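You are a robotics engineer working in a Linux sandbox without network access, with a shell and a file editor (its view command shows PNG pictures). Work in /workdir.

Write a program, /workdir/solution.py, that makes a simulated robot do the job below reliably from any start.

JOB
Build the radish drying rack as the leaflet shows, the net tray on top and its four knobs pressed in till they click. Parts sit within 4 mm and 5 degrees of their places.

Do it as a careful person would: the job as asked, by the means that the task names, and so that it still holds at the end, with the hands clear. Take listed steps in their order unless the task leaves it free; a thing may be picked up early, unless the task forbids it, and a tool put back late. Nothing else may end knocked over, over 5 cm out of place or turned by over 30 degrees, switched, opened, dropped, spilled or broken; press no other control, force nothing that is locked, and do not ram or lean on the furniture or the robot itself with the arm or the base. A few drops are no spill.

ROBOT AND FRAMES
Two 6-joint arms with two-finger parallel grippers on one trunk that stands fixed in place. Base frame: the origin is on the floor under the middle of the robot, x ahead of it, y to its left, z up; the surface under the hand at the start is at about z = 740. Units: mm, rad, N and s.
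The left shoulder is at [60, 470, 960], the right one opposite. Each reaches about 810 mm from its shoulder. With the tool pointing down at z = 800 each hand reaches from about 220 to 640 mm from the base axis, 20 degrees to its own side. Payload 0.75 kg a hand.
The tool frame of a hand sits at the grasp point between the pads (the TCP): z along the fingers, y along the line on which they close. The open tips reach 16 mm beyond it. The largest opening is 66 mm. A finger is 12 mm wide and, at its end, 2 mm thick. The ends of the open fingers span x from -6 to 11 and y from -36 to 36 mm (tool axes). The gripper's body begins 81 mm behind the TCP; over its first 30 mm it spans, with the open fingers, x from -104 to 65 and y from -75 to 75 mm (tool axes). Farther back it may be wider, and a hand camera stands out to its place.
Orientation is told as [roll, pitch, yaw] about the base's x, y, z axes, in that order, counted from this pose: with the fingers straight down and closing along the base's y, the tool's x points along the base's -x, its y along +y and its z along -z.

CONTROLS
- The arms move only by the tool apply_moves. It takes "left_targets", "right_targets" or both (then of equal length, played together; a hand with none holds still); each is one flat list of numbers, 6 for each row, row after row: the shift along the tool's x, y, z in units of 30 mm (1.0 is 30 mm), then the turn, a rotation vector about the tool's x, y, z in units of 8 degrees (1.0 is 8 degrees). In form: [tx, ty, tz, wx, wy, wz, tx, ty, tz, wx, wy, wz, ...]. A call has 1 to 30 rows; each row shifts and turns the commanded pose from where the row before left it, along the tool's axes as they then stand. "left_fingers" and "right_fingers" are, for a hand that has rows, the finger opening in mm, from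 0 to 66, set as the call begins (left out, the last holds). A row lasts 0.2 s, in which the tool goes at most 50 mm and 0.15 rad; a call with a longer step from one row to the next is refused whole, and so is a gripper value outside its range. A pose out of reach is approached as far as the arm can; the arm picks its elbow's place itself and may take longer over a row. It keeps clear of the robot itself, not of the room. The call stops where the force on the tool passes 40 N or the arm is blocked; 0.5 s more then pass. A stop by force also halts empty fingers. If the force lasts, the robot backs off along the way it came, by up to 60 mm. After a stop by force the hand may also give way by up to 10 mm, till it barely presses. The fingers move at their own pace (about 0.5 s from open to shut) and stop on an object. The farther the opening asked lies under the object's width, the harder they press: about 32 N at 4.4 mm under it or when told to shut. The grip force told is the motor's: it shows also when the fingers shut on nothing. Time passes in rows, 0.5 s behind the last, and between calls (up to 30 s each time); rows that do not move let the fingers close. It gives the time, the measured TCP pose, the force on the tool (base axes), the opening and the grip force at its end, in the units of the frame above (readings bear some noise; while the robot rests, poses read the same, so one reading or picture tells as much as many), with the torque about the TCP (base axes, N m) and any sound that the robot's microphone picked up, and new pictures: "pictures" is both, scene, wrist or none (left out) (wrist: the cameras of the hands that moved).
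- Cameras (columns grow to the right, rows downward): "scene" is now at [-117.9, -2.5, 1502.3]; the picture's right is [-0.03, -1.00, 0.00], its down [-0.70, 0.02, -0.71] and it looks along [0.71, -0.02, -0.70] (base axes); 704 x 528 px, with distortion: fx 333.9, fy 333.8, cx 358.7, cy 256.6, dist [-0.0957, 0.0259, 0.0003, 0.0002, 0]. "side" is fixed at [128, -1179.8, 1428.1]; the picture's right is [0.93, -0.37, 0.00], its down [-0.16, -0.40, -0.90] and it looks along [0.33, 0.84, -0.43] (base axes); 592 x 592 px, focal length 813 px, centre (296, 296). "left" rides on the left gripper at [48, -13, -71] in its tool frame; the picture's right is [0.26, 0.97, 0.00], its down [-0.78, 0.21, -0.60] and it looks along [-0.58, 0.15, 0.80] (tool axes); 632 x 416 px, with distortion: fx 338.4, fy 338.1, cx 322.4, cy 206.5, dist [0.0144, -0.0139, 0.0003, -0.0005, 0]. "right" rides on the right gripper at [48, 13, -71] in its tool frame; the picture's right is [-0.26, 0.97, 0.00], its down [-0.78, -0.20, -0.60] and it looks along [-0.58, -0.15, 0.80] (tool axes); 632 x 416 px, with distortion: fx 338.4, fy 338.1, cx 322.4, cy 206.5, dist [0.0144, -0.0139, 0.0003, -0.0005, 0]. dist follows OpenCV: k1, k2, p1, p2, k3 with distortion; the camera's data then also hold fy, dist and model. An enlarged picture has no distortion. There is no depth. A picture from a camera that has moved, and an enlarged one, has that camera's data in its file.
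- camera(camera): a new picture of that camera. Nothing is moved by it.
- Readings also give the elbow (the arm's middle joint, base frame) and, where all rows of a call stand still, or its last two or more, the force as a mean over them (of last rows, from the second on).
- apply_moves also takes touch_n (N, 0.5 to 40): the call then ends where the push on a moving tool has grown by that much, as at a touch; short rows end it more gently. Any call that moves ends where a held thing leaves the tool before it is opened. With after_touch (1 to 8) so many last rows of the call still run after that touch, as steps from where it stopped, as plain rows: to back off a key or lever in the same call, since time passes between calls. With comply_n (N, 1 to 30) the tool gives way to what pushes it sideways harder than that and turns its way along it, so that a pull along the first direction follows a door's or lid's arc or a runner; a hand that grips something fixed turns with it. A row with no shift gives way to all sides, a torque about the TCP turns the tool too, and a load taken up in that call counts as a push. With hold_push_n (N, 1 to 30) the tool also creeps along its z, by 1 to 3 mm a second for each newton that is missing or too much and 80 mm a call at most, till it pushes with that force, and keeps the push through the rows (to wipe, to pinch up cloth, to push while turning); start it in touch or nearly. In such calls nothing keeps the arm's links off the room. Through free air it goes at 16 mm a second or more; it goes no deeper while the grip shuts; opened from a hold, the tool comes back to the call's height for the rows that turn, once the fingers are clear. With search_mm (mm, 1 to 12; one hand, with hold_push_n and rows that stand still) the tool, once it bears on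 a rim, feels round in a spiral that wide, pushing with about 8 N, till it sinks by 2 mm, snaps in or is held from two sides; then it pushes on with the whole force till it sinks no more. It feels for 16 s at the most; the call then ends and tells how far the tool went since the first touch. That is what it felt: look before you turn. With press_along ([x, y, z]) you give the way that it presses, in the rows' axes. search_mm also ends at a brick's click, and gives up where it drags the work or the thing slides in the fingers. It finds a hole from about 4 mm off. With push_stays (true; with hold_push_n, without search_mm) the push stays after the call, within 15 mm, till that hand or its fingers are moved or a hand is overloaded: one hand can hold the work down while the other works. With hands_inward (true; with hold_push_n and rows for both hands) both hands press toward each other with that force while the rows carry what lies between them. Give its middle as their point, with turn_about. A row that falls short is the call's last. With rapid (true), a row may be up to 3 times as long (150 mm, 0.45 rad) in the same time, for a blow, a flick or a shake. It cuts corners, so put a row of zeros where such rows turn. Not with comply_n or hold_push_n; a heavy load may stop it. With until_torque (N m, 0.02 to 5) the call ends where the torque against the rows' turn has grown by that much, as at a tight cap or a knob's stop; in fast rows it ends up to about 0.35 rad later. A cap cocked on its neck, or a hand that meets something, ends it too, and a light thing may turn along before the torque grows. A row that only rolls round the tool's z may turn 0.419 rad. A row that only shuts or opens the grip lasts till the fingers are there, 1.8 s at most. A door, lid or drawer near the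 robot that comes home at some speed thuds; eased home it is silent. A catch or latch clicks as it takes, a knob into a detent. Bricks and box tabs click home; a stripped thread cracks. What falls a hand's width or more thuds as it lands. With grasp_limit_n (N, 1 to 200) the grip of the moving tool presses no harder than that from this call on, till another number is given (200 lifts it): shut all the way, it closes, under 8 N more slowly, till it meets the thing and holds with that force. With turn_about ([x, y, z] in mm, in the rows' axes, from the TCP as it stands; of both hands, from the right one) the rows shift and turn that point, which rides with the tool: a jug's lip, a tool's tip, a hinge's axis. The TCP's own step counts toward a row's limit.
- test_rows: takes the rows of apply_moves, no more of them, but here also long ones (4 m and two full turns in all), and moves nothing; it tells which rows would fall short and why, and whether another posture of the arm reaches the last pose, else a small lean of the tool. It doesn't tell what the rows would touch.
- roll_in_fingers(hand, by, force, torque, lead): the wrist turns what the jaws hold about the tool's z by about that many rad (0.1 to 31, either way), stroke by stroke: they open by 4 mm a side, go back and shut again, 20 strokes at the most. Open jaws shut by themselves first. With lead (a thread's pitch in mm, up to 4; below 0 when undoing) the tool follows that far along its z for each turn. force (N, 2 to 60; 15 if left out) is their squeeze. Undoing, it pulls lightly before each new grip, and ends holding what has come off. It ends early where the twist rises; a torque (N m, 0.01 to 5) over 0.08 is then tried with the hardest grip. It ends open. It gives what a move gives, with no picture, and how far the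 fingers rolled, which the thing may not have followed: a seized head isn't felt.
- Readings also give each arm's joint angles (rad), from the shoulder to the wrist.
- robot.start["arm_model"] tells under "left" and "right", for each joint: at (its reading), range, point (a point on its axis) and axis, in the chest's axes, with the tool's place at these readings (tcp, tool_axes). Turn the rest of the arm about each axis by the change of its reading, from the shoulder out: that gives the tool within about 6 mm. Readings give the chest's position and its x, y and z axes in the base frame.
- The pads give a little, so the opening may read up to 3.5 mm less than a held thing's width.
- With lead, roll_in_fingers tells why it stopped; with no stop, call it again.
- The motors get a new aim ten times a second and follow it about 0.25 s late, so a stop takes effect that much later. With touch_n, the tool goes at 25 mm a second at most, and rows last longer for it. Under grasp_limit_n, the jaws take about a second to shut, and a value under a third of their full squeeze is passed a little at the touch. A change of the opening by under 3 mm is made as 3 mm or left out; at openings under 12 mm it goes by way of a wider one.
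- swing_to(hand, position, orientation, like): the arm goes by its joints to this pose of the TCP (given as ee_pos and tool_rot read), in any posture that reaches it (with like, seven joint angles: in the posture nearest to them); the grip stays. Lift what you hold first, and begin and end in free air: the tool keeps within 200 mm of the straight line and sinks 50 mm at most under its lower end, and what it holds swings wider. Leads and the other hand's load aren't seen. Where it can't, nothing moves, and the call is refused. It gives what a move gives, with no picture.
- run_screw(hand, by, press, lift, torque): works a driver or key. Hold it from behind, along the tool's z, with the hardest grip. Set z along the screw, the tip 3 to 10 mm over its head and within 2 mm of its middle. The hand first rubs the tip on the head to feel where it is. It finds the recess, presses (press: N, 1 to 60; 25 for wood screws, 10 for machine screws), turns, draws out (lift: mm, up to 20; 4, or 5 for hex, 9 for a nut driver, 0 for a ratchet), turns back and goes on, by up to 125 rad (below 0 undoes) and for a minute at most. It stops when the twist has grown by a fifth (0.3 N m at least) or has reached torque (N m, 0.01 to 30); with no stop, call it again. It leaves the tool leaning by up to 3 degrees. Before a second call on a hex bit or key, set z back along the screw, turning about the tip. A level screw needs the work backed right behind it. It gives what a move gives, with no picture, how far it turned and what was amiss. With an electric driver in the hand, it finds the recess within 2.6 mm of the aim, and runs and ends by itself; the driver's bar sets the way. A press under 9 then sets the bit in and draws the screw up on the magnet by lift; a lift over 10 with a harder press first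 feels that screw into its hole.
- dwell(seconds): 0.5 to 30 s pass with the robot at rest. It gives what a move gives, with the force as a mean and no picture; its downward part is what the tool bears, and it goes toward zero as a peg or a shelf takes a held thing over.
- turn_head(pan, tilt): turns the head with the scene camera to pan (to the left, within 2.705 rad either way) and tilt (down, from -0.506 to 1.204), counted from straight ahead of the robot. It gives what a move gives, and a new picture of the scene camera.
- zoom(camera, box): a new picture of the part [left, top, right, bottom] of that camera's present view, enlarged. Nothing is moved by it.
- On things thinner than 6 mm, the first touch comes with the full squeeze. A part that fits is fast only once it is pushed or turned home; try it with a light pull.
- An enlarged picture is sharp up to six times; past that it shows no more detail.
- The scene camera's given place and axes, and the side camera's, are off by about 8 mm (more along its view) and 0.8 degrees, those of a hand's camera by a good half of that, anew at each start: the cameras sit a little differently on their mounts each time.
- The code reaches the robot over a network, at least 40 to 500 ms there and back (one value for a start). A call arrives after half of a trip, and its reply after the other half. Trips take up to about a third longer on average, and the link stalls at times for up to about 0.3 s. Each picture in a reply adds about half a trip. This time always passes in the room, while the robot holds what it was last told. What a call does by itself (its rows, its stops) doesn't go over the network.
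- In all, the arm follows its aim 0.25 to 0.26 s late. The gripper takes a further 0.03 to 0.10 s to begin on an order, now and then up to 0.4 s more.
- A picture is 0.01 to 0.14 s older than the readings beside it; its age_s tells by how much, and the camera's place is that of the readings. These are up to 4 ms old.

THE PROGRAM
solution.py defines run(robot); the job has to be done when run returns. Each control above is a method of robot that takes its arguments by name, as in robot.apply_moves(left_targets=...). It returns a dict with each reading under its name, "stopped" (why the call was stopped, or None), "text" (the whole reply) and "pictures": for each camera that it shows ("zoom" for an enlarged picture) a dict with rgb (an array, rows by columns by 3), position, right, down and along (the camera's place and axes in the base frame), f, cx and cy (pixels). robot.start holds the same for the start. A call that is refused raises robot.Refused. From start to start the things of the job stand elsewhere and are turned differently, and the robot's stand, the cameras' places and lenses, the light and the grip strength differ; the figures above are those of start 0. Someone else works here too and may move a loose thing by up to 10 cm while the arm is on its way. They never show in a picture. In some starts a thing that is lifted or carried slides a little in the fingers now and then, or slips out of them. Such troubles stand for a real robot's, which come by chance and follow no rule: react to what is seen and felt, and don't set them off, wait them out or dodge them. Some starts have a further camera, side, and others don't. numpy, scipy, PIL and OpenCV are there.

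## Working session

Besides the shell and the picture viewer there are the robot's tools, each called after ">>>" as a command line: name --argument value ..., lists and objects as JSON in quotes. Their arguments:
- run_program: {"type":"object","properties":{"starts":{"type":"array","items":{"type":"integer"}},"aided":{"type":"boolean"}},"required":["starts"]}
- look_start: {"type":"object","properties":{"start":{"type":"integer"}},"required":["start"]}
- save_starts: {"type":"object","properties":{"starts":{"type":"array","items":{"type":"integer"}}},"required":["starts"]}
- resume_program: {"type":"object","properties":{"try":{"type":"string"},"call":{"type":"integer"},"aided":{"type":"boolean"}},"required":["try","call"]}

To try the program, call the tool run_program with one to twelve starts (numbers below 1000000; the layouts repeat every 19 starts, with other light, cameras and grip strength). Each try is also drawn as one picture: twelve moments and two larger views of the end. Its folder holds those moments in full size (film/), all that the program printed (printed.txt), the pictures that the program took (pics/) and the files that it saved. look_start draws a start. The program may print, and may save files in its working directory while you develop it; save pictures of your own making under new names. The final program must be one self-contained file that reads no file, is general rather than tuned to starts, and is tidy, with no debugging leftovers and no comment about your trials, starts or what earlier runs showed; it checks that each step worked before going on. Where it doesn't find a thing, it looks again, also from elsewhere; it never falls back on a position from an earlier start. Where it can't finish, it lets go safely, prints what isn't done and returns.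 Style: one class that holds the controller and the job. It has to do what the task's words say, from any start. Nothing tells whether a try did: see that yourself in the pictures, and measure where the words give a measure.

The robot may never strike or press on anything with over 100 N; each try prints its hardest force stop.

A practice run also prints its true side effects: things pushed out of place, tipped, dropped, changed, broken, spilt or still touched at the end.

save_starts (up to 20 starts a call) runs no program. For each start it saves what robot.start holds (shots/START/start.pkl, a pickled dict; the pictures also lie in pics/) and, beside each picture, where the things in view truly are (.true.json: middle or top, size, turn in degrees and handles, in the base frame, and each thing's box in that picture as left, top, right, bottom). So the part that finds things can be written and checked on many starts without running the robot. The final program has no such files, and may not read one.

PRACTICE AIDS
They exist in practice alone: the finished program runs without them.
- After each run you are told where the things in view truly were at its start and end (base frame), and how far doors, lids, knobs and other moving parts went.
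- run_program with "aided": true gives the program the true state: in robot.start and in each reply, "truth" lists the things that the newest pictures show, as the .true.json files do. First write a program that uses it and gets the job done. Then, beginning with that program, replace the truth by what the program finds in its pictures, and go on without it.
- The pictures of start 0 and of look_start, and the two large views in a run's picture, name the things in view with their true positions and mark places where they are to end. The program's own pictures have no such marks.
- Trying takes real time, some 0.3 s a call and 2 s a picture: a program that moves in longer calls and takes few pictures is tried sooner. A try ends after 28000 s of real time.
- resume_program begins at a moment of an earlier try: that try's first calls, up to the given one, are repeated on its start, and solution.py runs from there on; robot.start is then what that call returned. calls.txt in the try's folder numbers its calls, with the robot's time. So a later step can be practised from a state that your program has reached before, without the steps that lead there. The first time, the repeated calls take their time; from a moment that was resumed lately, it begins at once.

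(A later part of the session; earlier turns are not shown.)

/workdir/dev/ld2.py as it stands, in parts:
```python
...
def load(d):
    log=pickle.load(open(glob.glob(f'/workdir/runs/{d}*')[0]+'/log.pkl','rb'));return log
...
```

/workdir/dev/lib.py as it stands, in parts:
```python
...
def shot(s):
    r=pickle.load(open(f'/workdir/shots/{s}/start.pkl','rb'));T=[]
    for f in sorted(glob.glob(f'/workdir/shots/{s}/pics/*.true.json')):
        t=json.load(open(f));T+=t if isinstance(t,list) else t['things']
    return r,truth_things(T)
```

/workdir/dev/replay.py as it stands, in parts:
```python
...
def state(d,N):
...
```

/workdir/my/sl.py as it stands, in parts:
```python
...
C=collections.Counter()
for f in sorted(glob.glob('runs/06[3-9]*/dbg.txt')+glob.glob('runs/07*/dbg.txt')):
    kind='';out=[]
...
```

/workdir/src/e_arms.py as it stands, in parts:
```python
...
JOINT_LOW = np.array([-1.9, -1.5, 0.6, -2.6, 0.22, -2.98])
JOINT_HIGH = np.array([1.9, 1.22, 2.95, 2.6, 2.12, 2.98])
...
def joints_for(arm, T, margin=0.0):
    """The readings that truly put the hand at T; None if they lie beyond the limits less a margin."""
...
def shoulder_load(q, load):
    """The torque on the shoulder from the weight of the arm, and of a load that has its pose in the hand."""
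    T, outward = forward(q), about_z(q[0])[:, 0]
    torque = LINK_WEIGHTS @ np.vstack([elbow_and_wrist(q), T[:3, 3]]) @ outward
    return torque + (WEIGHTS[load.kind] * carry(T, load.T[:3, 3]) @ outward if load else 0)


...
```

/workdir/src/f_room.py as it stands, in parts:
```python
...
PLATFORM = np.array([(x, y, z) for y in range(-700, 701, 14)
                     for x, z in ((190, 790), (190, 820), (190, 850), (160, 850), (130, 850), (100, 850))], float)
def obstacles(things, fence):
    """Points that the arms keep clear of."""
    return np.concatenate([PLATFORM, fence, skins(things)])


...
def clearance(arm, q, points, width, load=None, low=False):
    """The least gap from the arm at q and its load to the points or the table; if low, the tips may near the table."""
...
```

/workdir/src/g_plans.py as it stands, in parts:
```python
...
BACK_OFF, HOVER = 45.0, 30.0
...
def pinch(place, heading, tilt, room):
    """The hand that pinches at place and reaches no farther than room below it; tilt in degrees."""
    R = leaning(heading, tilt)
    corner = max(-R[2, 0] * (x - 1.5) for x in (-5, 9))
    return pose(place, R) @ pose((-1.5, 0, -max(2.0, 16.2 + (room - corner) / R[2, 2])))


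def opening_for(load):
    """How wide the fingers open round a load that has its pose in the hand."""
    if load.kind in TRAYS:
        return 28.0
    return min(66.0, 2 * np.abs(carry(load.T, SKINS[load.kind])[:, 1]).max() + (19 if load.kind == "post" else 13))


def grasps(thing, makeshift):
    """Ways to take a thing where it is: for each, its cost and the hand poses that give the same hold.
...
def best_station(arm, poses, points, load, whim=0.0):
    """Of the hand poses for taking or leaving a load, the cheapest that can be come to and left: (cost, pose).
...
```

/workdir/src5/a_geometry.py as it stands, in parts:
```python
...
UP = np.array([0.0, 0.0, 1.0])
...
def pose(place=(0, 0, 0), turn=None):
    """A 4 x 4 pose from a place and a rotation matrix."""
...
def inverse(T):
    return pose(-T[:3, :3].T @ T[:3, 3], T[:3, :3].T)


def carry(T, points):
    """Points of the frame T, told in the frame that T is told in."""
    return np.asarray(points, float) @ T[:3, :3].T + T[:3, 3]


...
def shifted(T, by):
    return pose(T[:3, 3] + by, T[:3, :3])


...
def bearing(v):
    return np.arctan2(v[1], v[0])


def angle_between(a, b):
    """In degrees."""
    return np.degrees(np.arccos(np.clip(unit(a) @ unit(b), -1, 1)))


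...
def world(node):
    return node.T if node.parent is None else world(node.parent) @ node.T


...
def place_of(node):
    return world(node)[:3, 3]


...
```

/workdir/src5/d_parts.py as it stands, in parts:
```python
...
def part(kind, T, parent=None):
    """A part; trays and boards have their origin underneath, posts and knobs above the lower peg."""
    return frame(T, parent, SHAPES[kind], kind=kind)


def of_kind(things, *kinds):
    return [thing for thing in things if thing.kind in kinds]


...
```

View /workdir/runs/072_start121/film/00_0s.png

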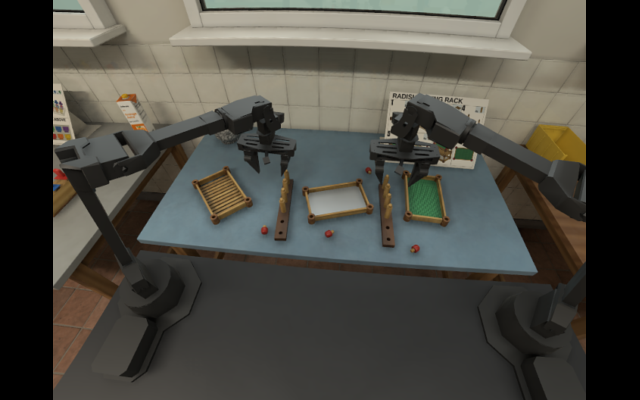

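```bash
cd /workdir; cat > my/a1.py <<'E'
import sys;sys.path.insert(0,'/workdir/dev')
import replay
for d,N in (('072_start121',718),('072_start121',489),('072_start45',95)):
    replay.state(d,N)
E
time python my/a1.py; cat > my/a2.py <<'E'
import sys;sys.path.insert(0,'/workdir/dev')
from lib import *
import lib
st=pickle.load(open('/workdir/runs/072_start121/state_718.pkl','rb'))
things,arms=st['things'],st['arms']
k=min(of_kind(things,'knob'),key=lambda t:np.linalg.norm(place_of(t)-(668,-110,750)))
print(world(k),np.degrees(bearing(world(k)[:,2])))
pts=obstacles([t for t in things if t is not k],st['fence'])
arm=arms[1];arm.slack=np.eye(4)
print('bearing',np.degrees(bearing(place_of(k)-arm.shoulder)))
for cost,poses in grasps(k,True):
    T=poses[0];load=part('knob',inverse(T)@world(k))
    js=[joints_for(arm,P,0.035) for P in (T,shifted(T,HOVER*UP),T@pose(-BACK_OFF*UP))]
    if js[0] is None: continue
    o=opening_for(load)
    print(cost,'hd %.0f tilt %.0f'%(np.degrees(bearing(T[:,2])),angle_between(T[:3,2],-UP)),[j is not None for j in js],js[0],'load %.1f'%(shoulder_load(js[0],load)/1e3),'gap',[round(clearance(arm,j,pts,o,low=(i==0)),1) for i,j in enumerate(js) if j is not None],best_station(arm,poses,pts,load)[0])
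E
python my/a2.py
```

```text
[[   0.     -0.63    0.78  670.89]
 [   0.      0.78    0.63 -107.92]
 [  -1.      0.      0.    751.65]
 [   0.      0.      0.      1.  ]] 38.987572761905525
bearing 30.655912455749053
0.0 hd 39 tilt 50 [True, True, False] [ 0.48  1.18  0.85  0.56  0.32 -0.66] load 13.3 gap [np.float64(2.4), np.float64(5.7)] inf
5.0 hd 24 tilt 50 [True, True, False] [ 0.55  1.17  0.86 -0.41  0.29  0.5 ] load 13.3 gap [np.float64(2.3), np.float64(2.8)] inf
real	8m25.397s
user	9m5.615s
sys	0m2.196s
```

```bash
cd /workdir; cat > my/a3.py <<'E'
import sys;sys.path.insert(0,'/workdir/dev')
from lib import *
import lib
r,_=shot(7)
for j in r['arm_model']['right']['joints'] if 'joints' in r['arm_model']['right'] else [r['arm_model']['right']]: print(j)
st=pickle.load(open('/workdir/runs/072_start121/state_718.pkl','rb'))
things,arms=st['things'],st['arms']
k=min(of_kind(things,'knob'),key=lambda t:np.linalg.norm(place_of(t)-(668,-110,750)))
pts=obstacles([t for t in things if t is not k],st['fence'])
arm=arms[1];arm.slack=np.eye(4)
lib.JOINT_HIGH[1]=1.6;lib.JOINT_LOW[4]=0.0;lib.JOINT_LOW[2]=0.3
K=world(k)
for flip in (0,np.pi):
  for tilt in (25,33,39,45,50,54,58,62,66):
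    if flip: tilt=-tilt
    T=pinch(carry(K,9.5*UP),bearing(K[:,2])+flip,tilt,9.45);load=part('knob',inverse(T)@world(k))
    js=[joints_for(arm,P,0.035) for P in (T,shifted(T,HOVER*UP),T@pose(-BACK_OFF*UP))]
    if js[0] is None: print(tilt,None);continue
    o=opening_for(load)
    print('hd %.0f tilt %.0f'%(np.degrees(bearing(T[:,2])),angle_between(T[:3,2],-UP)),js[0],js[2],'load %.1f'%(shoulder_load(js[0],load)/1e3),'gap',[float(round(clearance(arm,j,pts,o,low=(i==0)),1)) for i,j in enumerate(js) if j is not None],'free',round(clearance(arm,js[0],PLATFORM,o,low=True),1))
E
python my/a3.py
```

```text
{'at': [1.05924, 0.30543, 0.0, 1.08856, -0.00087, 1.76121, 1.05488], 'range': [[-3.05433, 3.05433], [-1.81514, 1.22173], [0.0, 0.0], [0.03491, 3.10669], [-3.05433, 3.05433], [-1.8326, 2.19911], [-3.05433, 3.05433]], 'point': [[60.0, -470.0, -48.1], [60.0, -470.0, 0.0], [60.0, -470.0, 0.0], [132.0, -341.8, 268.2], [228.3, -170.1, 303.4], [276.5, -84.3, 320.9], [275.9, -85.6, 216.2]], 'axis': [[0.0, 0.0, 1.0], [-0.872, 0.4895, 0.0], [0.0, 0.0, 0.0], [-0.872, 0.4895, 0.0], [0.4819, 0.8584, 0.1758], [-0.8719, 0.4896, -0.0009], [-0.006, -0.0124, -0.9999]], 'slides': [False, False, False, False, False, False, False], 'tcp': [275.4, -86.7, 121.2], 'tool_axes': [[-1.0, -0.0035, 0.0052], [-0.0036, 0.9999, -0.0124], [-0.0052, -0.0124, -0.9999]]}
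25 None
33 None
hd 39 tilt 39 [ 0.48  1.3   0.49  0.21  0.71 -0.3 ] [ 0.48  1.05  0.89  0.26  0.57 -0.37] load 13.7 gap [8.4, 8.4, 5.7] free 21.6
hd 39 tilt 45 [ 0.48  1.21  0.73  0.34  0.47 -0.44] [ 0.47  1.    1.06  0.45  0.37 -0.56] load 13.4 gap [8.2, 5.7, 5.7] free 21.8
hd 39 tilt 50 [ 0.48  1.18  0.85  0.56  0.32 -0.66] [ 0.46  0.98  1.16  0.86  0.24 -0.98] load 13.3 gap [2.4, 5.7, 5.7] free 18.3
hd 39 tilt 54 [ 0.47  1.16  0.92  0.94  0.23 -1.04] [ 0.46  0.97  1.22  1.54  0.19 -1.66] load 13.2 gap [-4.5, 5.7, 5.7] free 11.5
hd 39 tilt 58 [ 0.47  1.16  0.98  1.6   0.19 -1.69] [ 0.46  0.98  1.28  2.18  0.24 -2.29] load 13.1 gap [-10.0, 5.7, 5.7] free 3.8
hd 39 tilt 62 [ 0.47  1.17  1.02  2.18  0.24 -2.27] [ 0.45  0.99  1.31  2.49  0.33 -2.61] load 13.0 gap [-12.6, 5.7, 1.4] free -3.9
hd 39 tilt 66 [ 0.46  1.18  1.04  2.48  0.32 -2.58] None load 13.0 gap [-13.2, 2.1] free -11.6
-25 None
-33 None
hd 39 tilt 39 [0.48 1.29 0.52 0.21 0.69 2.83] [0.48 1.05 0.9  0.26 0.56 2.77] load 13.6 gap [-0.4, 7.5, 5.7] free 14.3
hd 39 tilt 45 [0.48 1.21 0.74 0.35 0.46 2.7 ] [0.47 1.   1.06 0.46 0.36 2.56] load 13.4 gap [-11.3, 5.7, 5.7] free -1.2
hd 39 tilt 50 [0.48 1.18 0.86 0.57 0.31 2.47] [0.46 0.98 1.16 0.89 0.23 2.14] load 13.3 gap [-19.9, 0.3, 2.6] free -14.1
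hd 39 tilt 54 [0.47 1.17 0.92 0.96 0.22 2.08] [0.46 0.98 1.22 1.57 0.19 1.45] load 13.2 gap [-24.3, -6.6, -0.6] free -24.3
hd 39 tilt 58 [0.47 1.17 0.97 1.61 0.19 1.43] [0.46 0.99 1.27 2.19 0.24 0.83] load 13.1 gap [-34.4, -14.1, -10.5] free -34.4
hd 39 tilt 62 [0.47 1.18 1.01 2.18 0.24 0.86] [0.45 1.   1.31 2.5  0.33 0.52] load 13.0 gap [-44.3, -20.6, -23.2] free -44.3
hd 39 tilt 66 [0.47 1.19 1.03 2.47 0.31 0.57] None load 13.0 gap [-54.0, -24.3] free -54.0
```

```bash
cd /workdir; cat my/sl.py; grep -H -B4 -A3 "knob slipped" runs/0[5-7]*/dbg.txt | grep -E "MOVE|slipped|survey|HEARD" | cut -c1-330 | sed 's/runs\///; s/\/dbg.txt//' | tail -50
```

```text
import glob,re,numpy as np,collections
C=collections.Counter()
for f in sorted(glob.glob('runs/06[3-9]*/dbg.txt')+glob.glob('runs/07*/dbg.txt')):
    kind='';out=[]
    for l in open(f):
        m=re.search(r'MOVE (\w+).* (\S+) ->',l)
        if m: kind=m[1]+('L' if m[1]=='post' and float(m[2])<753 else '');C[kind]+=1
        m=re.search(r'\[(\d+) .*look.* hold (.*) a=([\d.]+)/',l)
        if m:
            v=np.array(m[2].split(),float)
            if np.linalg.norm(v[:3])>2.0 or np.abs(v[3:]).max()>2.5: out.append(f'{m[1]} {kind} [{m[2]}] a={m[3]}')
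        if 'slipped' in l: out.append(l.split()[0]+' SLIP '+kind)
    if out: print(f.split('/')[1],' | '.join(out[:8]))
print(C)
063_start92:[111 318s] !!! the knob slipped out of the left hand < send<drive<travel<leave<leave<move<move
063_start92-[117 328s] survey {} net tray 446,-273,0; slatted tray 553,571,0; drip tray 514,188,0; board 404,325,0; board 418,-81,0; knob 267,102,12; knob 270,194,12; knob 622,340,12; knob 495,25,12 built 1
063_start92-[117 328s] MOVE knob 494.8 25.5 751.6 -> 310.0 -160.0 751.6 left cost 7.9 tilt-in-hand 84
069_start89:[89 281s] !!! the knob slipped out of the left hand < send<drive<travel<leave<leave<move<move
069_start89-[96 292s] survey {} net tray 492,-178,0; slatted tray 499,625,-0; drip tray 578,192,0; board 422,419,0; board 443,4,0; knob 344,753,12; knob 326,-91,12; knob 330,-182,12; knob 394,145,12 built 1
069_start89-[96 292s] MOVE knob 394.0 144.8 751.6 -> 450.0 -460.0 751.6 right cost 6.6 tilt-in-hand 90
069_start89-[805 1620s] HEARD thud, thud, thud, thud
069_start89:[805 1620s] !!! the knob slipped out of the left hand < send<drive<travel<leave<leave<move<move
069_start89-[825 1682s] survey {'knob': 1} drip tray 443,187,0; board 420,418,0; board 444,5,0 built 14
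069_start89-[843 1736s] survey {'knob': 1} drip tray 443,187,0; board 420,418,0; board 444,5,0 built 14
071_start105-[572 1062s] HEARD thud
071_start105:[572 1062s] !!! the knob slipped out of the left hand < send<drive<travel<leave<leave<move<move
071_start105-[578 1070s] survey {} drip tray 461,-6,-0; board 416,-259,0; board 518,189,-0; knob 298,77,12; knob 291,-104,12; knob 350,70,12 built 12
071_start105-[578 1070s] MOVE knob 298.2 77.3 751.7 -> 394.0 104.5 954.3 left cost 4.2 tilt-in-hand 78
072_start115:[120 353s] !!! the knob slipped out of the left hand < send<drive<travel<leave<leave<move<move
072_start115-[121 355s] HEARD thud
072_start115-[122 358s] HEARD thud
072_start115-[139 404s] survey {'knob': 1} net tray 511,-521,0; slatted tray 663,312,0; drip tray 584,-67,0; board 499,-282,0; board 504,113,-0; knob 369,-713,12; knob 409,280,12; knob 447,-321,12 built 1
072_start120:[63 227s] !!! the knob slipped out of the right hand < send<hand_view<look<look<leave<leave<move
072_start120-[64 228s] HEARD thud
072_start120-[69 233s] survey {} net tray 535,-413,0; slatted tray 493,335,0; drip tray 567,-3,-0; board 530,-241,0; board 524,156,-0; knob 409,-662,12; knob 358,-386,12; knob 342,171,12; knob 470,-139,12 built 1
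072_start120-[69 233s] MOVE knob 470.3 -138.9 751.6 -> 350.0 -160.0 751.6 right cost 0.9 tilt-in-hand 90
```

```bash
cd /workdir; for r in 063_start92:111 069_start89:89 069_start89:805 071_start105:572 072_start115:120 072_start120:63; do d=${r%:*}; n=${r#*:}; echo == $r; grep -B9 "^\[$n .*slipped" runs/$d/dbg.txt | grep -E "MOVE|grip|lift" | cut -c1-150; sed -n "$((n)),$((n+1))p" runs/$d/calls.txt | cut -c1-100; done; cat > my/a4.py <<'E'
import pickle,numpy as np
for d,n in (('063_start92',111),('069_start89',89),('069_start89',805),('071_start105',572),('072_start115',120),('072_start120',63)):
    log=pickle.load(open(f'/workdir/runs/{d}/log.pkl','rb'))
    print('==',d,n)
    for i in range(n-4,n+1):
        nm,k,r=log[i];a='left' if 'left_targets' in k else 'right'
        print(i,nm,len(k.get(a+'_targets',[]))//6,r['t'],r[a+'_ee_pos'],r[a+'_gripper_width'],r['stopped'],r.get('heard'))
E
python my/a4.py
```

```text
== 063_start92:111
[97 270s] MOVE knob 531.1 18.6 751.6 -> 310.0 -160.0 751.6 left cost 7.7 tilt-in-hand 78
[106 312s]   grip 31.8
[109 316s]     lift n=3 1.1 -1.8 25.2 F 5.9 -5.6 -2.0
111 318.4 s apply_moves
112 319.5 s apply_moves
== 069_start89:89
[75 228s] MOVE knob 314.4 289.1 751.6 -> 330.0 760.0 751.6 left cost 0.9 tilt-in-hand 90
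[83 262s]   grip 22.5
[86 266s]     lift n=3 0.3 -1.9 23.1 F 0.2 0.3 -2.3
89 280.7 s apply_moves
90 282.3 s apply_moves
== 069_start89:805
[790 1581s] MOVE knob 326.4 -91.4 751.6 -> 375.8 298.0 954.3 left cost 4.7 tilt-in-hand 65
[800 1610s]   grip 22.5
[803 1615s]     lift n=3 0.5 -0.8 27.1 F 2.8 -7.5 -1.7
805 1620.2 s apply_moves
806 1621.8 s apply_moves
== 071_start105:572
[558 1032s] MOVE knob 311.1 159.0 751.6 -> 394.4 105.1 954.6 left cost 3.6 tilt-in-hand 90
[566 1047s]   grip 22.4
[569 1050s]     lift n=3 -0.2 0.2 24.2 F 1.2 -1.1 -1.8
572 1061.7 s apply_moves
573 1063.0 s apply_moves
== 072_start115:120
[105 295s] MOVE knob 437.6 42.4 751.6 -> 450.0 480.0 751.6 left cost 1.1 tilt-in-hand 90
[115 343s]   grip 22.7
[118 347s]     lift n=3 1.2 -2.1 33.6 F 4.8 -4.7 -1.1
120 353.4 s apply_moves
121 354.6 s apply_moves
== 072_start120:63
[48 163s] MOVE knob 382.0 -77.7 751.6 -> 410.0 -660.0 751.6 right cost 0.9 tilt-in-hand 90
[56 210s]   grip 22.3
[59 215s]     lift n=3 0.6 1.5 33.2 F 0.0 0.2 -1.8
63 226.9 s apply_moves
64 228.5 s apply_moves
== 063_start92 111
107 apply_moves 2 312.9 [530.8, 21.7, 768.9] 31.8 None None
108 apply_moves 2 313.9 [531.3, 20.9, 771.5] 31.8 None None
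109 apply_moves 5 315.6 [532.6, 19.6, 789.0] 31.8 None None
110 apply_moves 1 316.3 [532.3, 19.7, 789.8] 31.8 None None
111 apply_moves 25 318.4 [515.6, 33.7, 888.9] 0.0 stopped in row 4 (left hand): the held thing left the tool; the commanded pose is now the measured one None
== 069_start89 89
85 apply_moves 2 264.4 [336.4, 280.9, 768.8] 22.5 None None
86 apply_moves 4 266.2 [335.2, 280.2, 780.9] 22.5 None None
87 apply_moves 1 267.4 [335.5, 279.9, 781.6] 22.5 None None
88 apply_moves 30 274.9 [413.8, 563.4, 900.0] 22.5 None None
89 apply_moves 24 280.7 [332.6, 740.6, 780.0] 9.2 None None
== 069_start89 805
801 apply_moves 2 1611.8 [327.1, -89.2, 765.8] 22.5 None None
802 apply_moves 2 1613.2 [327.3, -90.4, 773.7] 22.5 None None
803 apply_moves 3 1614.8 [327.6, -90.3, 788.7] 22.5 None None
804 apply_moves 1 1615.9 [327.5, -90.2, 788.8] 22.5 None None
805 apply_moves 30 1620.2 [296.0, -32.0, 1057.9] 0.0 stopped in row 10 (left hand): the held thing left the tool; the commanded pose is now the measured one thud, thud, thud, thud
== 071_start105 572
568 apply_moves 2 1049.0 [310.9, 156.7, 769.9] 22.4 None None
569 apply_moves 4 1050.4 [310.4, 157.4, 782.8] 22.4 None None
570 apply_moves 1 1051.3 [310.5, 157.3, 783.0] 22.4 None None
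571 apply_moves 30 1058.7 [238.0, 189.0, 1017.2] 22.4 None None
572 apply_moves 14 1061.7 [381.7, 124.9, 998.7] 0.0 stopped in row 12 (left hand): the held thing left the tool; the commanded pose is now the measured one thud
== 072_start115 120
116 apply_moves 2 344.0 [444.5, 65.7, 763.7] 22.7 None None
117 apply_moves 2 345.0 [443.9, 66.2, 769.6] 22.7 None None
118 apply_moves 5 346.6 [445.4, 64.0, 792.3] 22.7 None None
119 apply_moves 1 347.4 [445.3, 64.1, 792.5] 22.7 None None
120 apply_moves 26 353.4 [445.2, 489.8, 796.3] 0.0 stopped in row 26 (left hand): the held thing left the tool; the commanded pose is now the measured one None
== 072_start120 63
59 apply_moves 6 214.9 [375.1, -64.4, 791.8] 22.3 None None
60 apply_moves 1 216.0 [375.4, -64.4, 792.3] 22.3 None None
61 apply_moves 30 223.4 [439.3, -616.8, 878.1] 22.3 None None
62 apply_moves 8 225.9 [414.1, -654.9, 794.5] 13.1 None None
63 apply_moves 1 226.9 [413.9, -654.8, 794.3] 9.4 None None
```

```bash
cd /workdir; grep -H -B1 "is not where it was" runs/06[3-9]*/dbg.txt runs/07*/dbg.txt | grep -v "^--" | sed 's/runs\///; s/\/dbg.txt//' | cut -c1-200 | sed 's/< look<look<//' | head -80
```

```text
063_start88-[680 1030s]   look r post rel 0.1 0.3 0.2 moved -0.3 0.0 -0.1 a=0.28/32 all=0.85/559 
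063_start88:[680 1030s] !!! the post is not where it was leave<leave<move<move<fill_corner
063_start89-[111 333s]   look r knob rel 0.1 0.2 0.4 moved 0.0 0.0 0.0 a=0.00/86 all=0.00/86 
063_start89:[111 333s] !!! the knob is not where it was seize<move<move<lay_aside<clear_site
063_start89-[718 1415s]   look l post rel 0.4 0.4 -0.6 moved 0.4 0.2 0.1 a=0.19/36 all=0.83/635 
063_start89:[718 1415s] !!! the post is not where it was leave<leave<move<move<fill_corner
063_start89-[984 1873s]   look r board rel -0.0 -0.1 0.0 moved 0.0 0.0 0.0 a=0.00/0 all=0.00/0  hold 1.9 -0.0 3.5 0.1 0.1 -0.1 a=0.61/114
063_start89:[984 1873s] !!! the board is not where it was leave<leave<put_back<put_back<advance
063_start89-[993 1905s]   look r board rel -0.0 -0.2 0.0 moved 0.0 0.0 0.0 a=0.00/0 all=0.00/0  hold 0.1 0.0 0.2 -0.0 -0.2 0.0 a=0.55/115
063_start89:[993 1905s] !!! the board is not where it was leave<leave<put_back<put_back<advance
063_start90-[768 1245s]   look l post rel 0.3 0.0 -0.3 moved 0.4 -0.1 -0.0 a=0.37/35 all=0.80/600 
063_start90:[768 1245s] !!! the post is not where it was leave<leave<move<move<fill_corner
063_start91-[137 371s]   site 480.0 -80.0 740.0 105 got 562.5 -134.9 740.0 2
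063_start91:[137 371s] !!! the drip tray is not where it was seize<set_base<set_base<advance<advance
063_start92-[573 954s]   look l post rel 0.2 0.2 -0.3 moved 0.3 0.2 0.1 a=0.38/40 all=0.85/605 
063_start92:[573 954s] !!! the post is not where it was leave<leave<move<move<fill_corner
063_start92-[716 1116s]   look r post rel 0.3 0.4 -0.6 moved -0.1 -0.0 -0.1 a=0.18/28 all=0.78/548 
063_start92:[716 1116s] !!! the post is not where it was leave<leave<move<move<fill_corner
063_start93-[884 1247s]   look r post rel -0.5 -0.2 -0.7 moved -0.4 -0.2 -0.1 a=0.23/30 all=0.81/675 
063_start93:[884 1247s] !!! the post is not where it was leave<leave<move<move<fill_corner
068_start88-[134 326s]   look l post rel -0.5 6.1 0.5 moved -1.5 5.8 0.0 a=0.01/104 all=0.58/246 
068_start88:[134 326s] !!! the post is not where it was leave<leave<move<move<fill_corner
068_start89-[140 385s]   look r knob rel -2.2 -9.0 -7.7 moved -1.6 -7.3 -7.3 a=0.39/85 all=0.39/85 
068_start89:[140 385s] !!! the knob is not where it was leave<leave<move<move<lay_aside
068_start89-[276 651s]   look l post rel -0.4 -0.3 0.2 moved -0.7 -0.1 0.2 a=0.27/108 all=0.53/179 
068_start89:[276 651s] !!! the post is not where it was leave<leave<move<move<fill_corner
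068_start89-[295 699s]   look l drip tray rel 5.6 1.1 6.6 moved 0.0 0.0 0.0 a=0.00/0 all=0.00/0  hold -0.0 0.6 -13.6 0.8 -13.5 -0.4 a=0.56/165
068_start89:[295 699s] !!! the drip tray is not where it was leave<leave<move<move<fill_corner
068_start89-[345 810s]   look l post rel -3.9 -4.7 0.3 moved -3.7 -4.2 0.0 a=0.36/56 all=0.36/56 
068_start89:[345 810s] !!! the post is not where it was seize<move<move<lay_aside<clear_site
068_start89-[352 839s]   look l post rel 1.2 1.7 -0.2 moved 1.2 1.3 0.0 a=0.09/56 all=0.09/56 
068_start89:[352 839s] !!! the post is not where it was seize<move<move<lay_aside<clear_site
068_start89-[395 922s]   look l post rel 3.2 4.3 0.1 moved 2.7 4.4 0.1 a=0.03/80 all=0.37/139 
068_start89:[395 922s] !!! the post is not where it was leave<leave<move<move<fill_corner
068_start89-[629 1420s]   look l post rel -1.7 1.8 0.4 moved -1.5 1.8 0.0 a=0.01/108 all=0.42/277 
068_start89:[629 1420s] !!! the post is not where it was seize<move<move<fill_corner<advance
068_start89-[669 1516s]   look l post rel -2.0 1.8 0.4 moved -1.7 2.0 -0.0 a=0.01/109 all=0.41/275 
068_start89:[669 1516s] !!! the post is not where it was seize<move<move<fill_corner<advance
068_start89-[723 1653s]   look l post rel -1.5 1.7 0.6 moved -1.4 1.8 -0.0 a=0.00/108 all=0.39/265 
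068_start89:[723 1653s] !!! the post is not where it was seize<move<move<fill_corner<advance
068_start89-[765 1753s]   look l post rel -1.8 1.8 0.3 moved -1.6 1.8 -0.0 a=0.00/110 all=0.42/278 
068_start89:[765 1753s] !!! the post is not where it was seize<move<move<fill_corner<advance
068_start89-[806 1851s]   look l post rel -1.6 1.8 0.2 moved -1.4 1.7 0.0 a=0.01/107 all=0.39/259 
068_start89:[806 1851s] !!! the post is not where it was seize<move<move<fill_corner<advance
068_start89-[856 1984s]   look l post rel -1.4 1.9 0.3 moved -1.3 1.7 -0.0 a=0.00/108 all=0.40/267 
068_start89:[856 1984s] !!! the post is not where it was seize<move<move<fill_corner<advance
068_start89-[907 2117s]   look l post rel -1.6 1.7 0.4 moved -1.6 1.7 0.0 a=0.01/106 all=0.38/258 
068_start89:[907 2117s] !!! the post is not where it was seize<move<move<fill_corner<advance
068_start89-[961 2253s]   look l post rel -1.8 2.0 0.3 moved -1.8 2.0 -0.0 a=0.00/109 all=0.39/265 
068_start89:[961 2253s] !!! the post is not where it was seize<move<move<fill_corner<advance
068_start89-[999 2347s]   look l post rel -1.5 1.8 0.3 moved -1.4 1.7 -0.0 a=0.01/108 all=0.41/274 
068_start89:[999 2347s] !!! the post is not where it was seize<move<move<fill_corner<advance
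068_start89-[1042 2448s]   look l post rel -1.9 1.9 0.3 moved -1.8 1.9 -0.0 a=0.00/109 all=0.39/263 
068_start89:[1042 2448s] !!! the post is not where it was seize<move<move<fill_corner<advance
068_start89-[1081 2544s]   look l post rel -1.9 1.8 -0.1 moved -1.5 1.9 -0.0 a=0.00/109 all=0.39/266 
068_start89:[1081 2544s] !!! the post is not where it was seize<move<move<fill_corner<advance
068_start89-[1132 2675s]   look l post rel -1.3 1.7 1.8 moved -1.6 1.7 0.0 a=0.01/107 all=0.39/263 
068_start89:[1132 2675s] !!! the post is not where it was seize<move<move<fill_corner<advance
068_start89-[1184 2810s]   look l post rel -1.6 1.7 0.4 moved -1.5 1.7 -0.0 a=0.00/107 all=0.38/256 
068_start89:[1184 2810s] !!! the post is not where it was seize<move<move<fill_corner<advance
068_start89-[1237 2944s]   look l post rel -2.2 2.0 0.1 moved -1.9 1.8 -0.0 a=0.00/107 all=0.36/259 
068_start89:[1237 2944s] !!! the post is not where it was seize<move<move<fill_corner<advance
068_start89-[1279 3042s]   look l post rel -1.8 1.9 -0.2 moved -1.7 1.9 -0.0 a=0.01/111 all=0.40/274 
068_start89:[1279 3042s] !!! the post is not where it was seize<move<move<fill_corner<advance
068_start89-[1331 3176s]   look l post rel -1.6 1.9 0.3 moved -1.5 1.8 -0.0 a=0.00/109 all=0.38/266 
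068_start89:[1331 3176s] !!! the post is not where it was seize<move<move<fill_corner<advance
068_start89-[1384 3311s]   look l post rel -1.9 2.1 -0.1 moved -1.6 2.0 0.0 a=0.01/111 all=0.41/274 
068_start89:[1384 3311s] !!! the post is not where it was seize<move<move<fill_corner<advance
068_start89-[1434 3442s]   look l post rel -2.3 2.2 -0.5 moved -1.7 1.8 -0.0 a=0.00/106 all=0.38/256 
068_start89:[1434 3442s] !!! the post is not where it was seize<move<move<fill_corner<advance
068_start89-[1475 3539s]   look l post rel -1.7 1.9 0.2 moved -1.5 1.8 -0.0 a=0.00/108 all=0.39/261 
068_start89:[1475 3539s] !!! the post is not where it was seize<move<move<fill_corner<advance
068_start89-[1516 3637s]   look l post rel -1.3 1.7 0.6 moved -1.4 1.7 0.0 a=0.01/108 all=0.40/263 
068_start89:[1516 3637s] !!! the post is not where it was seize<move<move<fill_corner<advance
068_start89-[1556 3735s]   look l post rel -1.5 1.7 0.1 moved -1.3 1.7 0.0 a=0.01/107 all=0.39/262 
068_start89:[1556 3735s] !!! the post is not where it was seize<move<move<fill_corner<advance
068_start89-[1607 3868s]   look l post rel -1.8 1.5 0.4 moved -1.6 1.6 0.0 a=0.01/107 all=0.39/259 
068_start89:[1607 3868s] !!! the post is not where it was seize<move<move<fill_corner<advance
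068_start89-[1648 3966s]   look l post rel -1.7 1.7 0.5 moved -1.7 1.8 0.0 a=0.01/107 all=0.38/260 
068_start89:[1648 3966s] !!! the post is not where it was seize<move<move<fill_corner<advance
```

```bash
cd /workdir; grep -H -B1 "tray is not where it was" runs/069*/dbg.txt runs/07*/dbg.txt | grep "look [lr]" | sed 's/runs\///; s/\/dbg.txt//' | cut -c1-130; grep -H "look . slatted tray" runs/07*/dbg.txt | grep -v "hold" | awk '{for(i=1;i<=NF;i++) if($i ~ /^a=/) print $i}' | sort | head -20 | tr '\n' ' '; cat my/m.py; ls runs/072_start115/fit*slatted* | head
```

```text
069_start97-[526 1033s]   look r slatted tray rel 0.2 0.0 0.3 moved 0.0 0.0 0.0 a=0.00/0 all=0.00/0  hold -0.0 -0.0 -0.0 -0.0 0.2 
069_start97-[577 1154s]   look r slatted tray rel -0.1 -0.0 0.0 moved 0.0 0.0 0.0 a=0.00/0 all=0.00/0  hold 0.2 -0.0 0.2 -0.1 0.2 
069_start97-[677 1342s]   look r slatted tray rel 0.1 -0.0 0.4 moved 0.0 0.0 0.0 a=0.00/0 all=0.00/0  hold 0.0 -0.0 0.0 -0.1 0.2 0
070_start100-[193 498s]   look l drip tray rel 0.6 -0.1 0.4 moved 0.4 0.0 -0.0 a=0.01/130 all=0.01/130  hold 0.1 -0.0 -0.1 0.0 -0.
070_start102-[277 563s]   look l slatted tray rel 4.7 1.8 0.5 moved 5.2 0.8 -0.0 a=0.31/652 all=0.31/652 
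071_start103-[260 520s]   look l slatted tray rel 1.3 -0.2 0.2 moved 1.4 -0.3 -0.0 a=0.34/637 all=0.34/637 
071_start107-[284 543s]   look l slatted tray rel 7.3 6.5 -0.2 moved 6.5 5.8 0.0 a=0.42/536 all=0.42/536 
072_start115-[393 805s]   look l slatted tray rel -0.5 0.8 0.1 moved -0.7 0.2 0.0 a=0.53/654 all=0.53/654 
072_start115-[415 869s]   look l slatted tray rel -0.7 0.2 -0.2 moved -0.3 -0.0 0.0 a=0.48/644 all=0.48/644 
072_start115-[437 935s]   look l slatted tray rel 1.2 2.1 0.6 moved -0.6 0.5 0.0 a=0.49/665 all=0.49/665 
072_start115-[460 1003s]   look l slatted tray rel -0.7 -0.2 0.7 moved -0.4 0.2 0.0 a=0.44/637 all=0.44/637 
072_start115-[483 1076s]   look l slatted tray rel 0.9 0.3 0.1 moved -0.3 0.2 0.0 a=0.45/656 all=0.45/656 
072_start115-[506 1144s]   look l slatted tray rel 1.0 0.8 0.3 moved -0.2 0.0 -0.0 a=0.50/657 all=0.50/657 
072_start117-[129 379s]   look l drip tray rel 0.1 0.0 -0.2 moved 0.0 0.0 0.0 a=0.00/0 all=0.00/0  hold -0.1 -0.0 0.1 -0.1 -0.1 0.
072_start117-[138 407s]   look l drip tray rel -0.1 -0.0 0.1 moved 0.0 -0.0 0.0 a=0.00/6 all=0.00/6  hold -0.1 -0.1 -0.0 -0.1 0.1 
072_start117-[370 784s]   look l slatted tray rel -0.1 0.1 0.0 moved 0.0 0.0 0.0 a=0.00/8 all=0.00/8  hold -0.1 0.1 0.1 0.0 -0.0 -
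072_start117-[379 812s]   look l slatted tray rel 0.0 -0.0 0.0 moved 0.0 -0.0 0.0 a=0.00/5 all=0.00/5  hold -0.1 0.1 -0.0 0.1 0.0 
072_start117-[388 839s]   look l slatted tray rel -0.2 -0.0 0.5 moved 0.0 -0.0 0.0 a=0.00/3 all=0.00/3  hold -0.0 0.0 0.0 0.1 0.0 
072_start45-[493 796s]   look r net tray rel -0.3 -0.2 0.0 moved 0.0 0.0 -0.0 a=0.00/231 all=0.00/231 
a=0.31/652 a=0.34/637 a=0.42/536 a=0.44/637 a=0.45/656 a=0.48/644 a=0.49/665 a=0.50/657 a=0.53/654 a=0.59/580 a=0.64/446 a=0.76/510 a=0.83/490 a=0.84/328 a=0.87/679 a=0.88/622 a=0.89/642 a=0.89/674 a=0.90/607 a=0.91/494 import cv2,sys,glob,numpy as np
ims=[]
for a in sys.argv[2:]:
    d,n=a.split(':');f=sorted(glob.glob(f'/workdir/runs/{d}*/fit_{int(n):04d}_*.jpg'))[0];im=cv2.imread(f);im=cv2.resize(im,(948,624)) if im.shape[1]!=948 else im
    cv2.putText(im,a,(8,24),0,.8,(0,255,255),2);ims.append(im)
n=int(sys.argv[1])
while len(ims)%n: ims.append(ims[0]*0)
m=np.vstack([np.hstack(ims[i:i+n]) for i in range(0,len(ims),n)])
s=min(1,1700/m.shape[1]);cv2.imwrite('/workdir/my/a.png',cv2.resize(m,None,fx=s,fy=s,interpolation=cv2.INTER_AREA))
runs/072_start115/fit_0393_slatted_tray.jpg
runs/072_start115/fit_0415_slatted_tray.jpg
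runs/072_start115/fit_0437_slatted_tray.jpg
runs/072_start115/fit_0460_slatted_tray.jpg
runs/072_start115/fit_0483_slatted_tray.jpg
runs/072_start115/fit_0506_slatted_tray.jpg
runs/072_start115/fit_0528_slatted_tray.jpg
runs/072_start115/fit_0561_slatted_tray.jpg
runs/072_start115/fit_0593_slatted_tray.jpg
runs/072_start115/fit_0602_slatted_tray.jpg
```

```bash
cd /workdir; cat > my/a1.py <<'E'
import sys;sys.path.insert(0,'/workdir/dev')
import replay
for a in sys.argv[1:]:
    d,N=a.split(':');replay.state(d,int(N))
E
(OMP_NUM_THREADS=1 python my/a1.py 072_start115:393 070_start102:277 072_start115:460 > /tmp/a1.log 2>&1 &) ; (OMP_NUM_THREADS=1 python my/a1.py 071_start103:260 071_start107:284 > /tmp/a2.log 2>&1 &) ; python my/m.py 2 072_start115:393 072_start115:460 071_start107:284 072_start115:593
```

```text
(no output)
```

View /workdir/my/a.png

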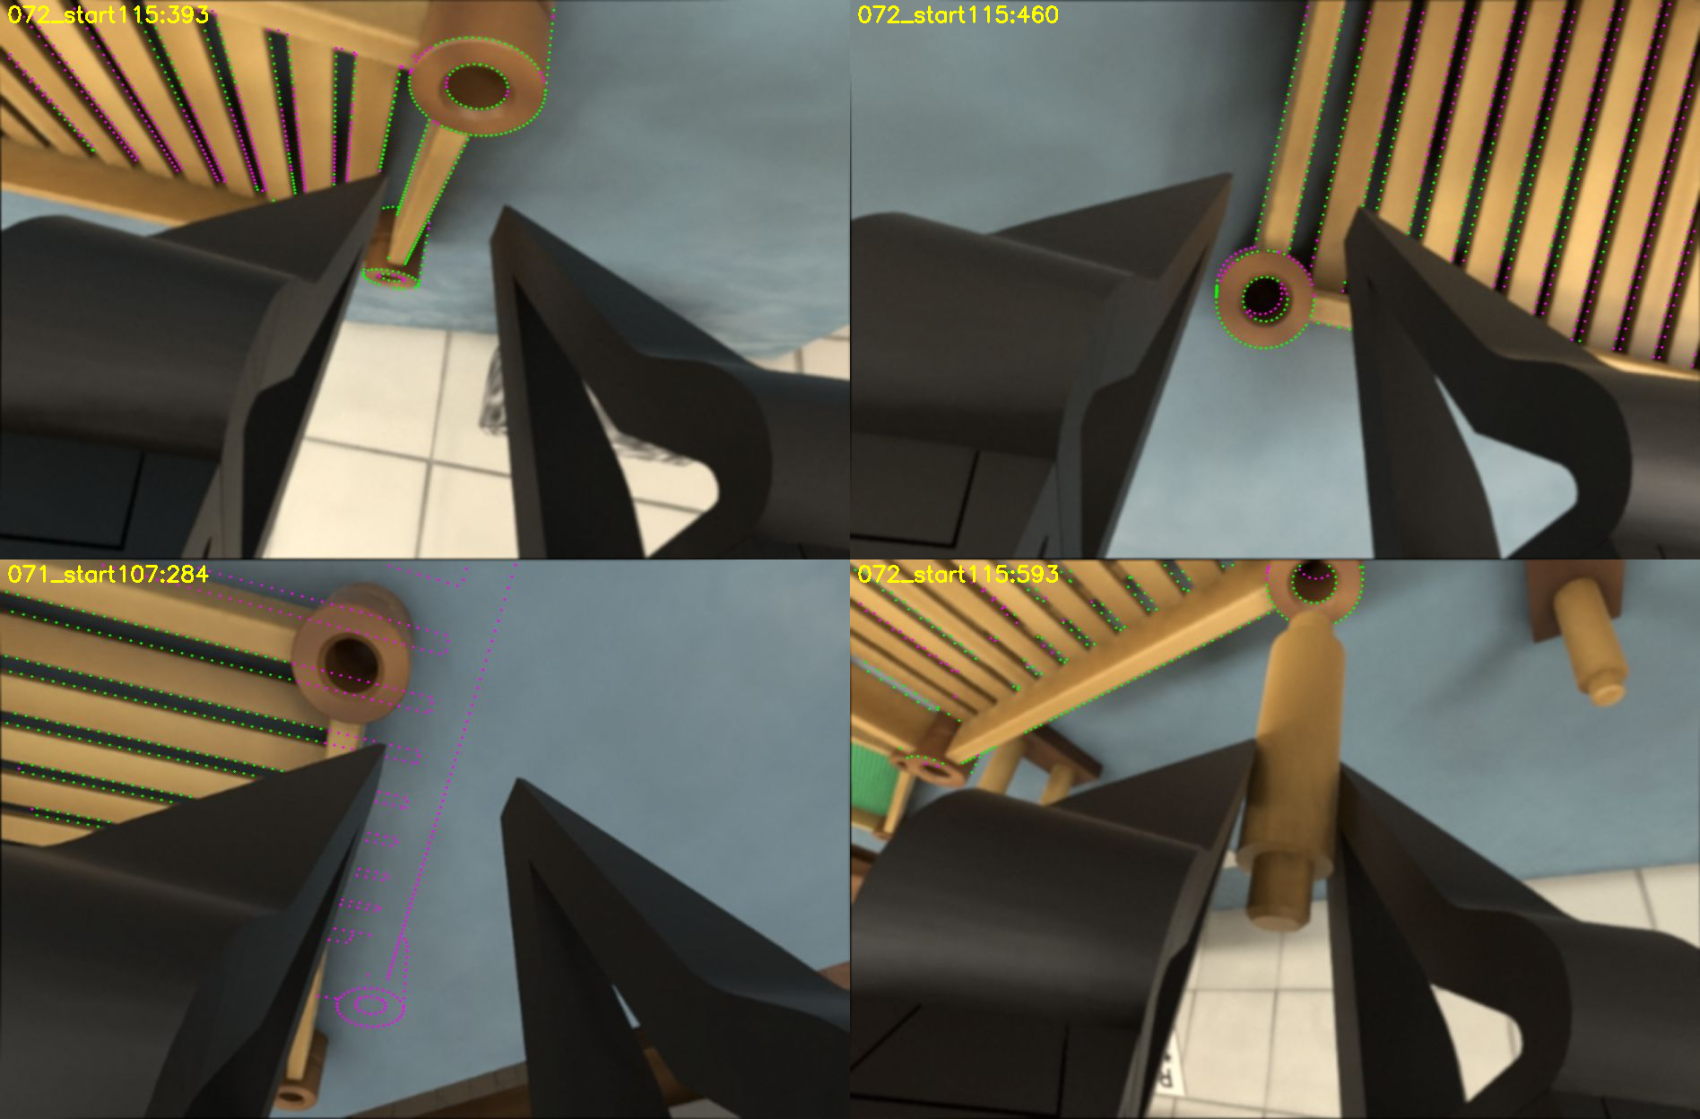

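```bash
cd /workdir; n=$(grep -n "does not stand upright" runs/072_start118/dbg.txt | head -1 | cut -d: -f1); sed -n "$((n-24)),$((n+40))p" runs/072_start118/dbg.txt | cut -c1-230
```

```text
[515 872s]   grip 16.2
[517 874s]   look r slatted tray rel 0.4 0.1 1.5 moved -0.2 -0.1 0.1 a=0.88/350 all=0.81/496  hold 0.0 0.0 -0.1 0.1 -0.2 -0.1 a=0.26/73
[517 874s]     settle z=140.2 n=0 off 0.2 0.5 1.7 F 2.3 3.0 -0.6
[517 874s]     square n=0 off -0.0 0.2 0.1
[522 879s]     glide n=4 from 1.5 0.2 31.4 to -0.2 -1.0 16.4 F -0.4 1.4 0.7
[523 880s]   look r slatted tray rel 0.3 0.1 0.1 moved 0.3 0.0 -0.0 a=0.82/271 all=0.76/438  hold 0.1 -0.0 -0.0 -0.0 -0.2 -0.0 a=0.25/80
[524 881s]     glide n=1 from -0.5 -1.0 15.9 to -0.7 -0.9 13.5 F 0.4 -0.4 1.7
[524 881s]   lower False -1.7 -1.1 13.5 0.8 -1.8 -0.1
[527 884s]     lift n=3 1.9 0.4 17.6 F -0.1 0.8 -2.0
[528 885s]   grip 16.0
[530 887s]   look r slatted tray rel -0.0 0.4 1.2 moved -0.2 0.1 0.0 a=0.89/337 all=0.82/489  hold 0.1 -0.1 -0.0 -0.1 -0.1 0.1 a=0.35/75
[532 889s]     settle z=140.3 n=2 off -0.5 0.4 -2.1 F -0.2 -1.1 -0.2
[534 892s]     square n=2 off -0.0 -0.1 -0.0
[538 895s]     glide n=3 from 0.5 3.1 32.3 to 1.9 1.1 19.1 F -1.4 -2.0 -0.1
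[539 896s]   look r slatted tray rel -0.4 -0.1 0.5 moved -0.0 -0.2 0.0 a=0.85/272 all=0.77/430  hold 0.1 -0.0 -0.0 -0.1 0.0 0.1 a=0.29/80
[541 898s]     glide n=2 from 1.8 1.4 18.6 to -1.1 -1.0 13.5 F 2.3 2.6 1.4
[545 902s]     glide n=4 from -1.1 -1.0 13.5 to 0.8 0.7 4.5 F -0.2 0.3 1.0
[546 903s]   hold r 0.2 -0.0 0.1 0.1 -0.2 -0.1 a=0.22/85
[548 905s]     glide n=2 from -0.6 -0.6 4.2 to -0.1 0.1 1.1 F 0.1 0.8 0.8
[550 909s]     LEAN 1.9 true t2 z891 sway 0000000 went 1.7 1.4 -15.0 level 38 a=0.45 all=0.64
[552 912s]     LEAN 1.1 true t2 z891 sway 0000000 went 2.5 2.1 -21.5 level 32 a=0.43 all=0.58
[554 914s]     LEAN 1.8 true t2 z891 sway 0000000 went 2.9 2.4 -25.3 level 28 a=0.47 all=0.56
[557 919s]     lift n=3 1.9 2.4 30.8 F 0.3 0.9 -2.5
[558 920s]   grip 14.0
[558 920s] !!! a post does not stand upright < stroke<stroke<lower<lower<leave<leave<move
[564 929s] survey {} net tray 528,-391,0; drip tray 471,29,0; board 523,279,0; board 553,-170,0; knob 432,359,12; knob 339,-56,12; knob 418,184,12; knob 385,-274,12 built 9
[564 929s] PUT BACK post
[565 943s] !!! the post slipped out of the right hand < send<drive<travel<leave<leave<put_back<put_back
[584 998s] survey {'post': 1} net tray 528,-391,0; drip tray 471,29,0; board 523,279,0; board 553,-170,-0; knob 339,-56,12; knob 432,359,12; knob 418,184,12; knob 385,-274,12 built 9
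[584 998s] !!! a post is not to be found < fill_corner<advance<advance
[598 1039s] survey {} net tray 528,-391,0; drip tray 471,29,-0; board 523,279,0; board 553,-170,-0; knob 339,-56,12; knob 432,359,12; knob 418,184,12; knob 385,-274,12; post 545,-274,9 built 9
[598 1039s] MOVE post 544.9 -273.8 749.5 -> 405.8 -82.5 862.0 right cost 1.6 tilt-in-hand 90
[601 1051s]   look r post rel -1.7 -8.6 0.4 moved -1.7 -7.8 0.0 a=0.70/79 all=0.70/79 
[601 1051s]     neighbour net tray -0.4 -0.8 -0.0 0.0 0.0 0.0
[602 1052s]     square n=1 off 0.1 -0.4 -0.0
[605 1056s]     settle z=18.4 n=1 off 0.0 -0.1 2.4 F -0.4 0.2 9.8
[606 1057s]   grip 15.2
[608 1060s] !!! the right hand did not get hold of the post < seize<seize<move<move<fill_corner<advance<advance
[613 1067s] survey {} net tray 528,-391,0; drip tray 471,29,0; board 523,279,0; board 553,-170,-0; knob 339,-56,12; knob 432,359,12; knob 418,184,12; knob 385,-274,12; post 559,-268,9 built 9
[613 1067s] MOVE post 559.2 -268.5 749.5 -> 405.8 -82.5 862.0 right cost 2.2 tilt-in-hand 65
[615 1082s]   look r post rel -1.5 -0.3 0.1 moved -1.3 -0.2 0.0 a=0.11/79 all=0.11/79 
[615 1082s] !!! the post is not where it was < look<look<seize<seize<move<move<fill_corner
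[620 1090s] survey {} net tray 528,-391,0; drip tray 471,29,0; board 523,279,0; board 553,-170,-0; knob 339,-56,12; knob 432,359,12; knob 418,184,12; knob 385,-274,12; post 559,-268,9 built 9
[620 1090s] MOVE post 559.2 -268.5 749.5 -> 405.8 -82.5 862.0 right cost 1.9 tilt-in-hand 90
[622 1104s]   look r post rel 3.3 -5.7 0.1 moved 3.2 -5.1 -0.0 a=0.13/85 all=0.13/85 
[622 1104s] !!! the post is not where it was < look<look<seize<seize<move<move<fill_corner
[627 1112s] survey {} net tray 528,-391,0; drip tray 471,29,0; board 523,279,0; board 553,-170,-0; knob 339,-56,12; knob 432,359,12; knob 418,184,12; knob 385,-274,12; post 559,-268,9 built 9
[627 1112s] MOVE post 559.2 -268.5 749.5 -> 405.8 -82.5 862.0 right cost 2.1 tilt-in-hand 90
[629 1126s]   look r post rel 2.1 -5.8 0.2 moved 2.2 -5.2 -0.0 a=0.13/82 all=0.13/82 
[629 1126s] !!! the post is not where it was < look<look<seize<seize<move<move<fill_corner
[634 1133s] survey {} net tray 528,-391,0; drip tray 471,29,0; board 523,279,0; board 553,-170,-0; knob 339,-56,12; knob 432,359,12; knob 418,184,12; knob 385,-274,12; post 559,-269,9 built 9
[634 1133s] MOVE post 559.4 -268.6 749.5 -> 405.8 -82.5 862.0 right cost 1.7 tilt-in-hand 90
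[636 1148s]   look r post rel 2.0 -5.6 0.2 moved 2.1 -5.0 -0.0 a=0.11/85 all=0.11/85 
[636 1148s] !!! the post is not where it was < look<look<seize<seize<move<move<fill_corner
[641 1155s] survey {} net tray 528,-391,0; drip tray 471,29,0; board 523,279,0; board 553,-170,0; knob 339,-56,12; knob 432,359,12; knob 418,184,12; knob 385,-274,12; post 559,-268,9 built 9
[641 1155s] MOVE post 559.2 -268.5 749.5 -> 405.8 -82.5 862.0 right cost 1.7 tilt-in-hand 90
[643 1170s]   look r post rel 2.1 -5.8 0.2 moved 2.1 -5.2 -0.0 a=0.11/84 all=0.11/84 
[643 1170s] !!! the post is not where it was < look<look<seize<seize<move<move<fill_corner
```

```bash
cd /workdir; grep -h "LEAN" runs/07[012]*/dbg.txt | awk '{print $4, $6}' | sort -n | awk '{b=int($1/0.35); c[b" "$2]++} END{for(k in c) print k, c[k]}' | sort -n | tr '\n' ';'; echo; grep -c "LEAN" runs/07[012]*/dbg.txt | cut -d: -f2 | tr '\n' ' '; grep -H "upright" runs/07*/dbg.txt | cut -c1-80
```

```text
0 t0 100;0 t1 1;1 t0 81;1 t1 6;2 t0 38;2 t1 13;3 t0 7;3 t1 7;3 t2 1;4 t1 4;4 t2 1;5 t2 2;
8 8 8 8 8 9 8 8 8 8 9 8 8 8 11 8 9 8 8 10 8 11 12 10 8 9 8 8 11 8 runs/072_start118/dbg.txt:[558 920s] !!! a post does not stand upright < stroke<
```

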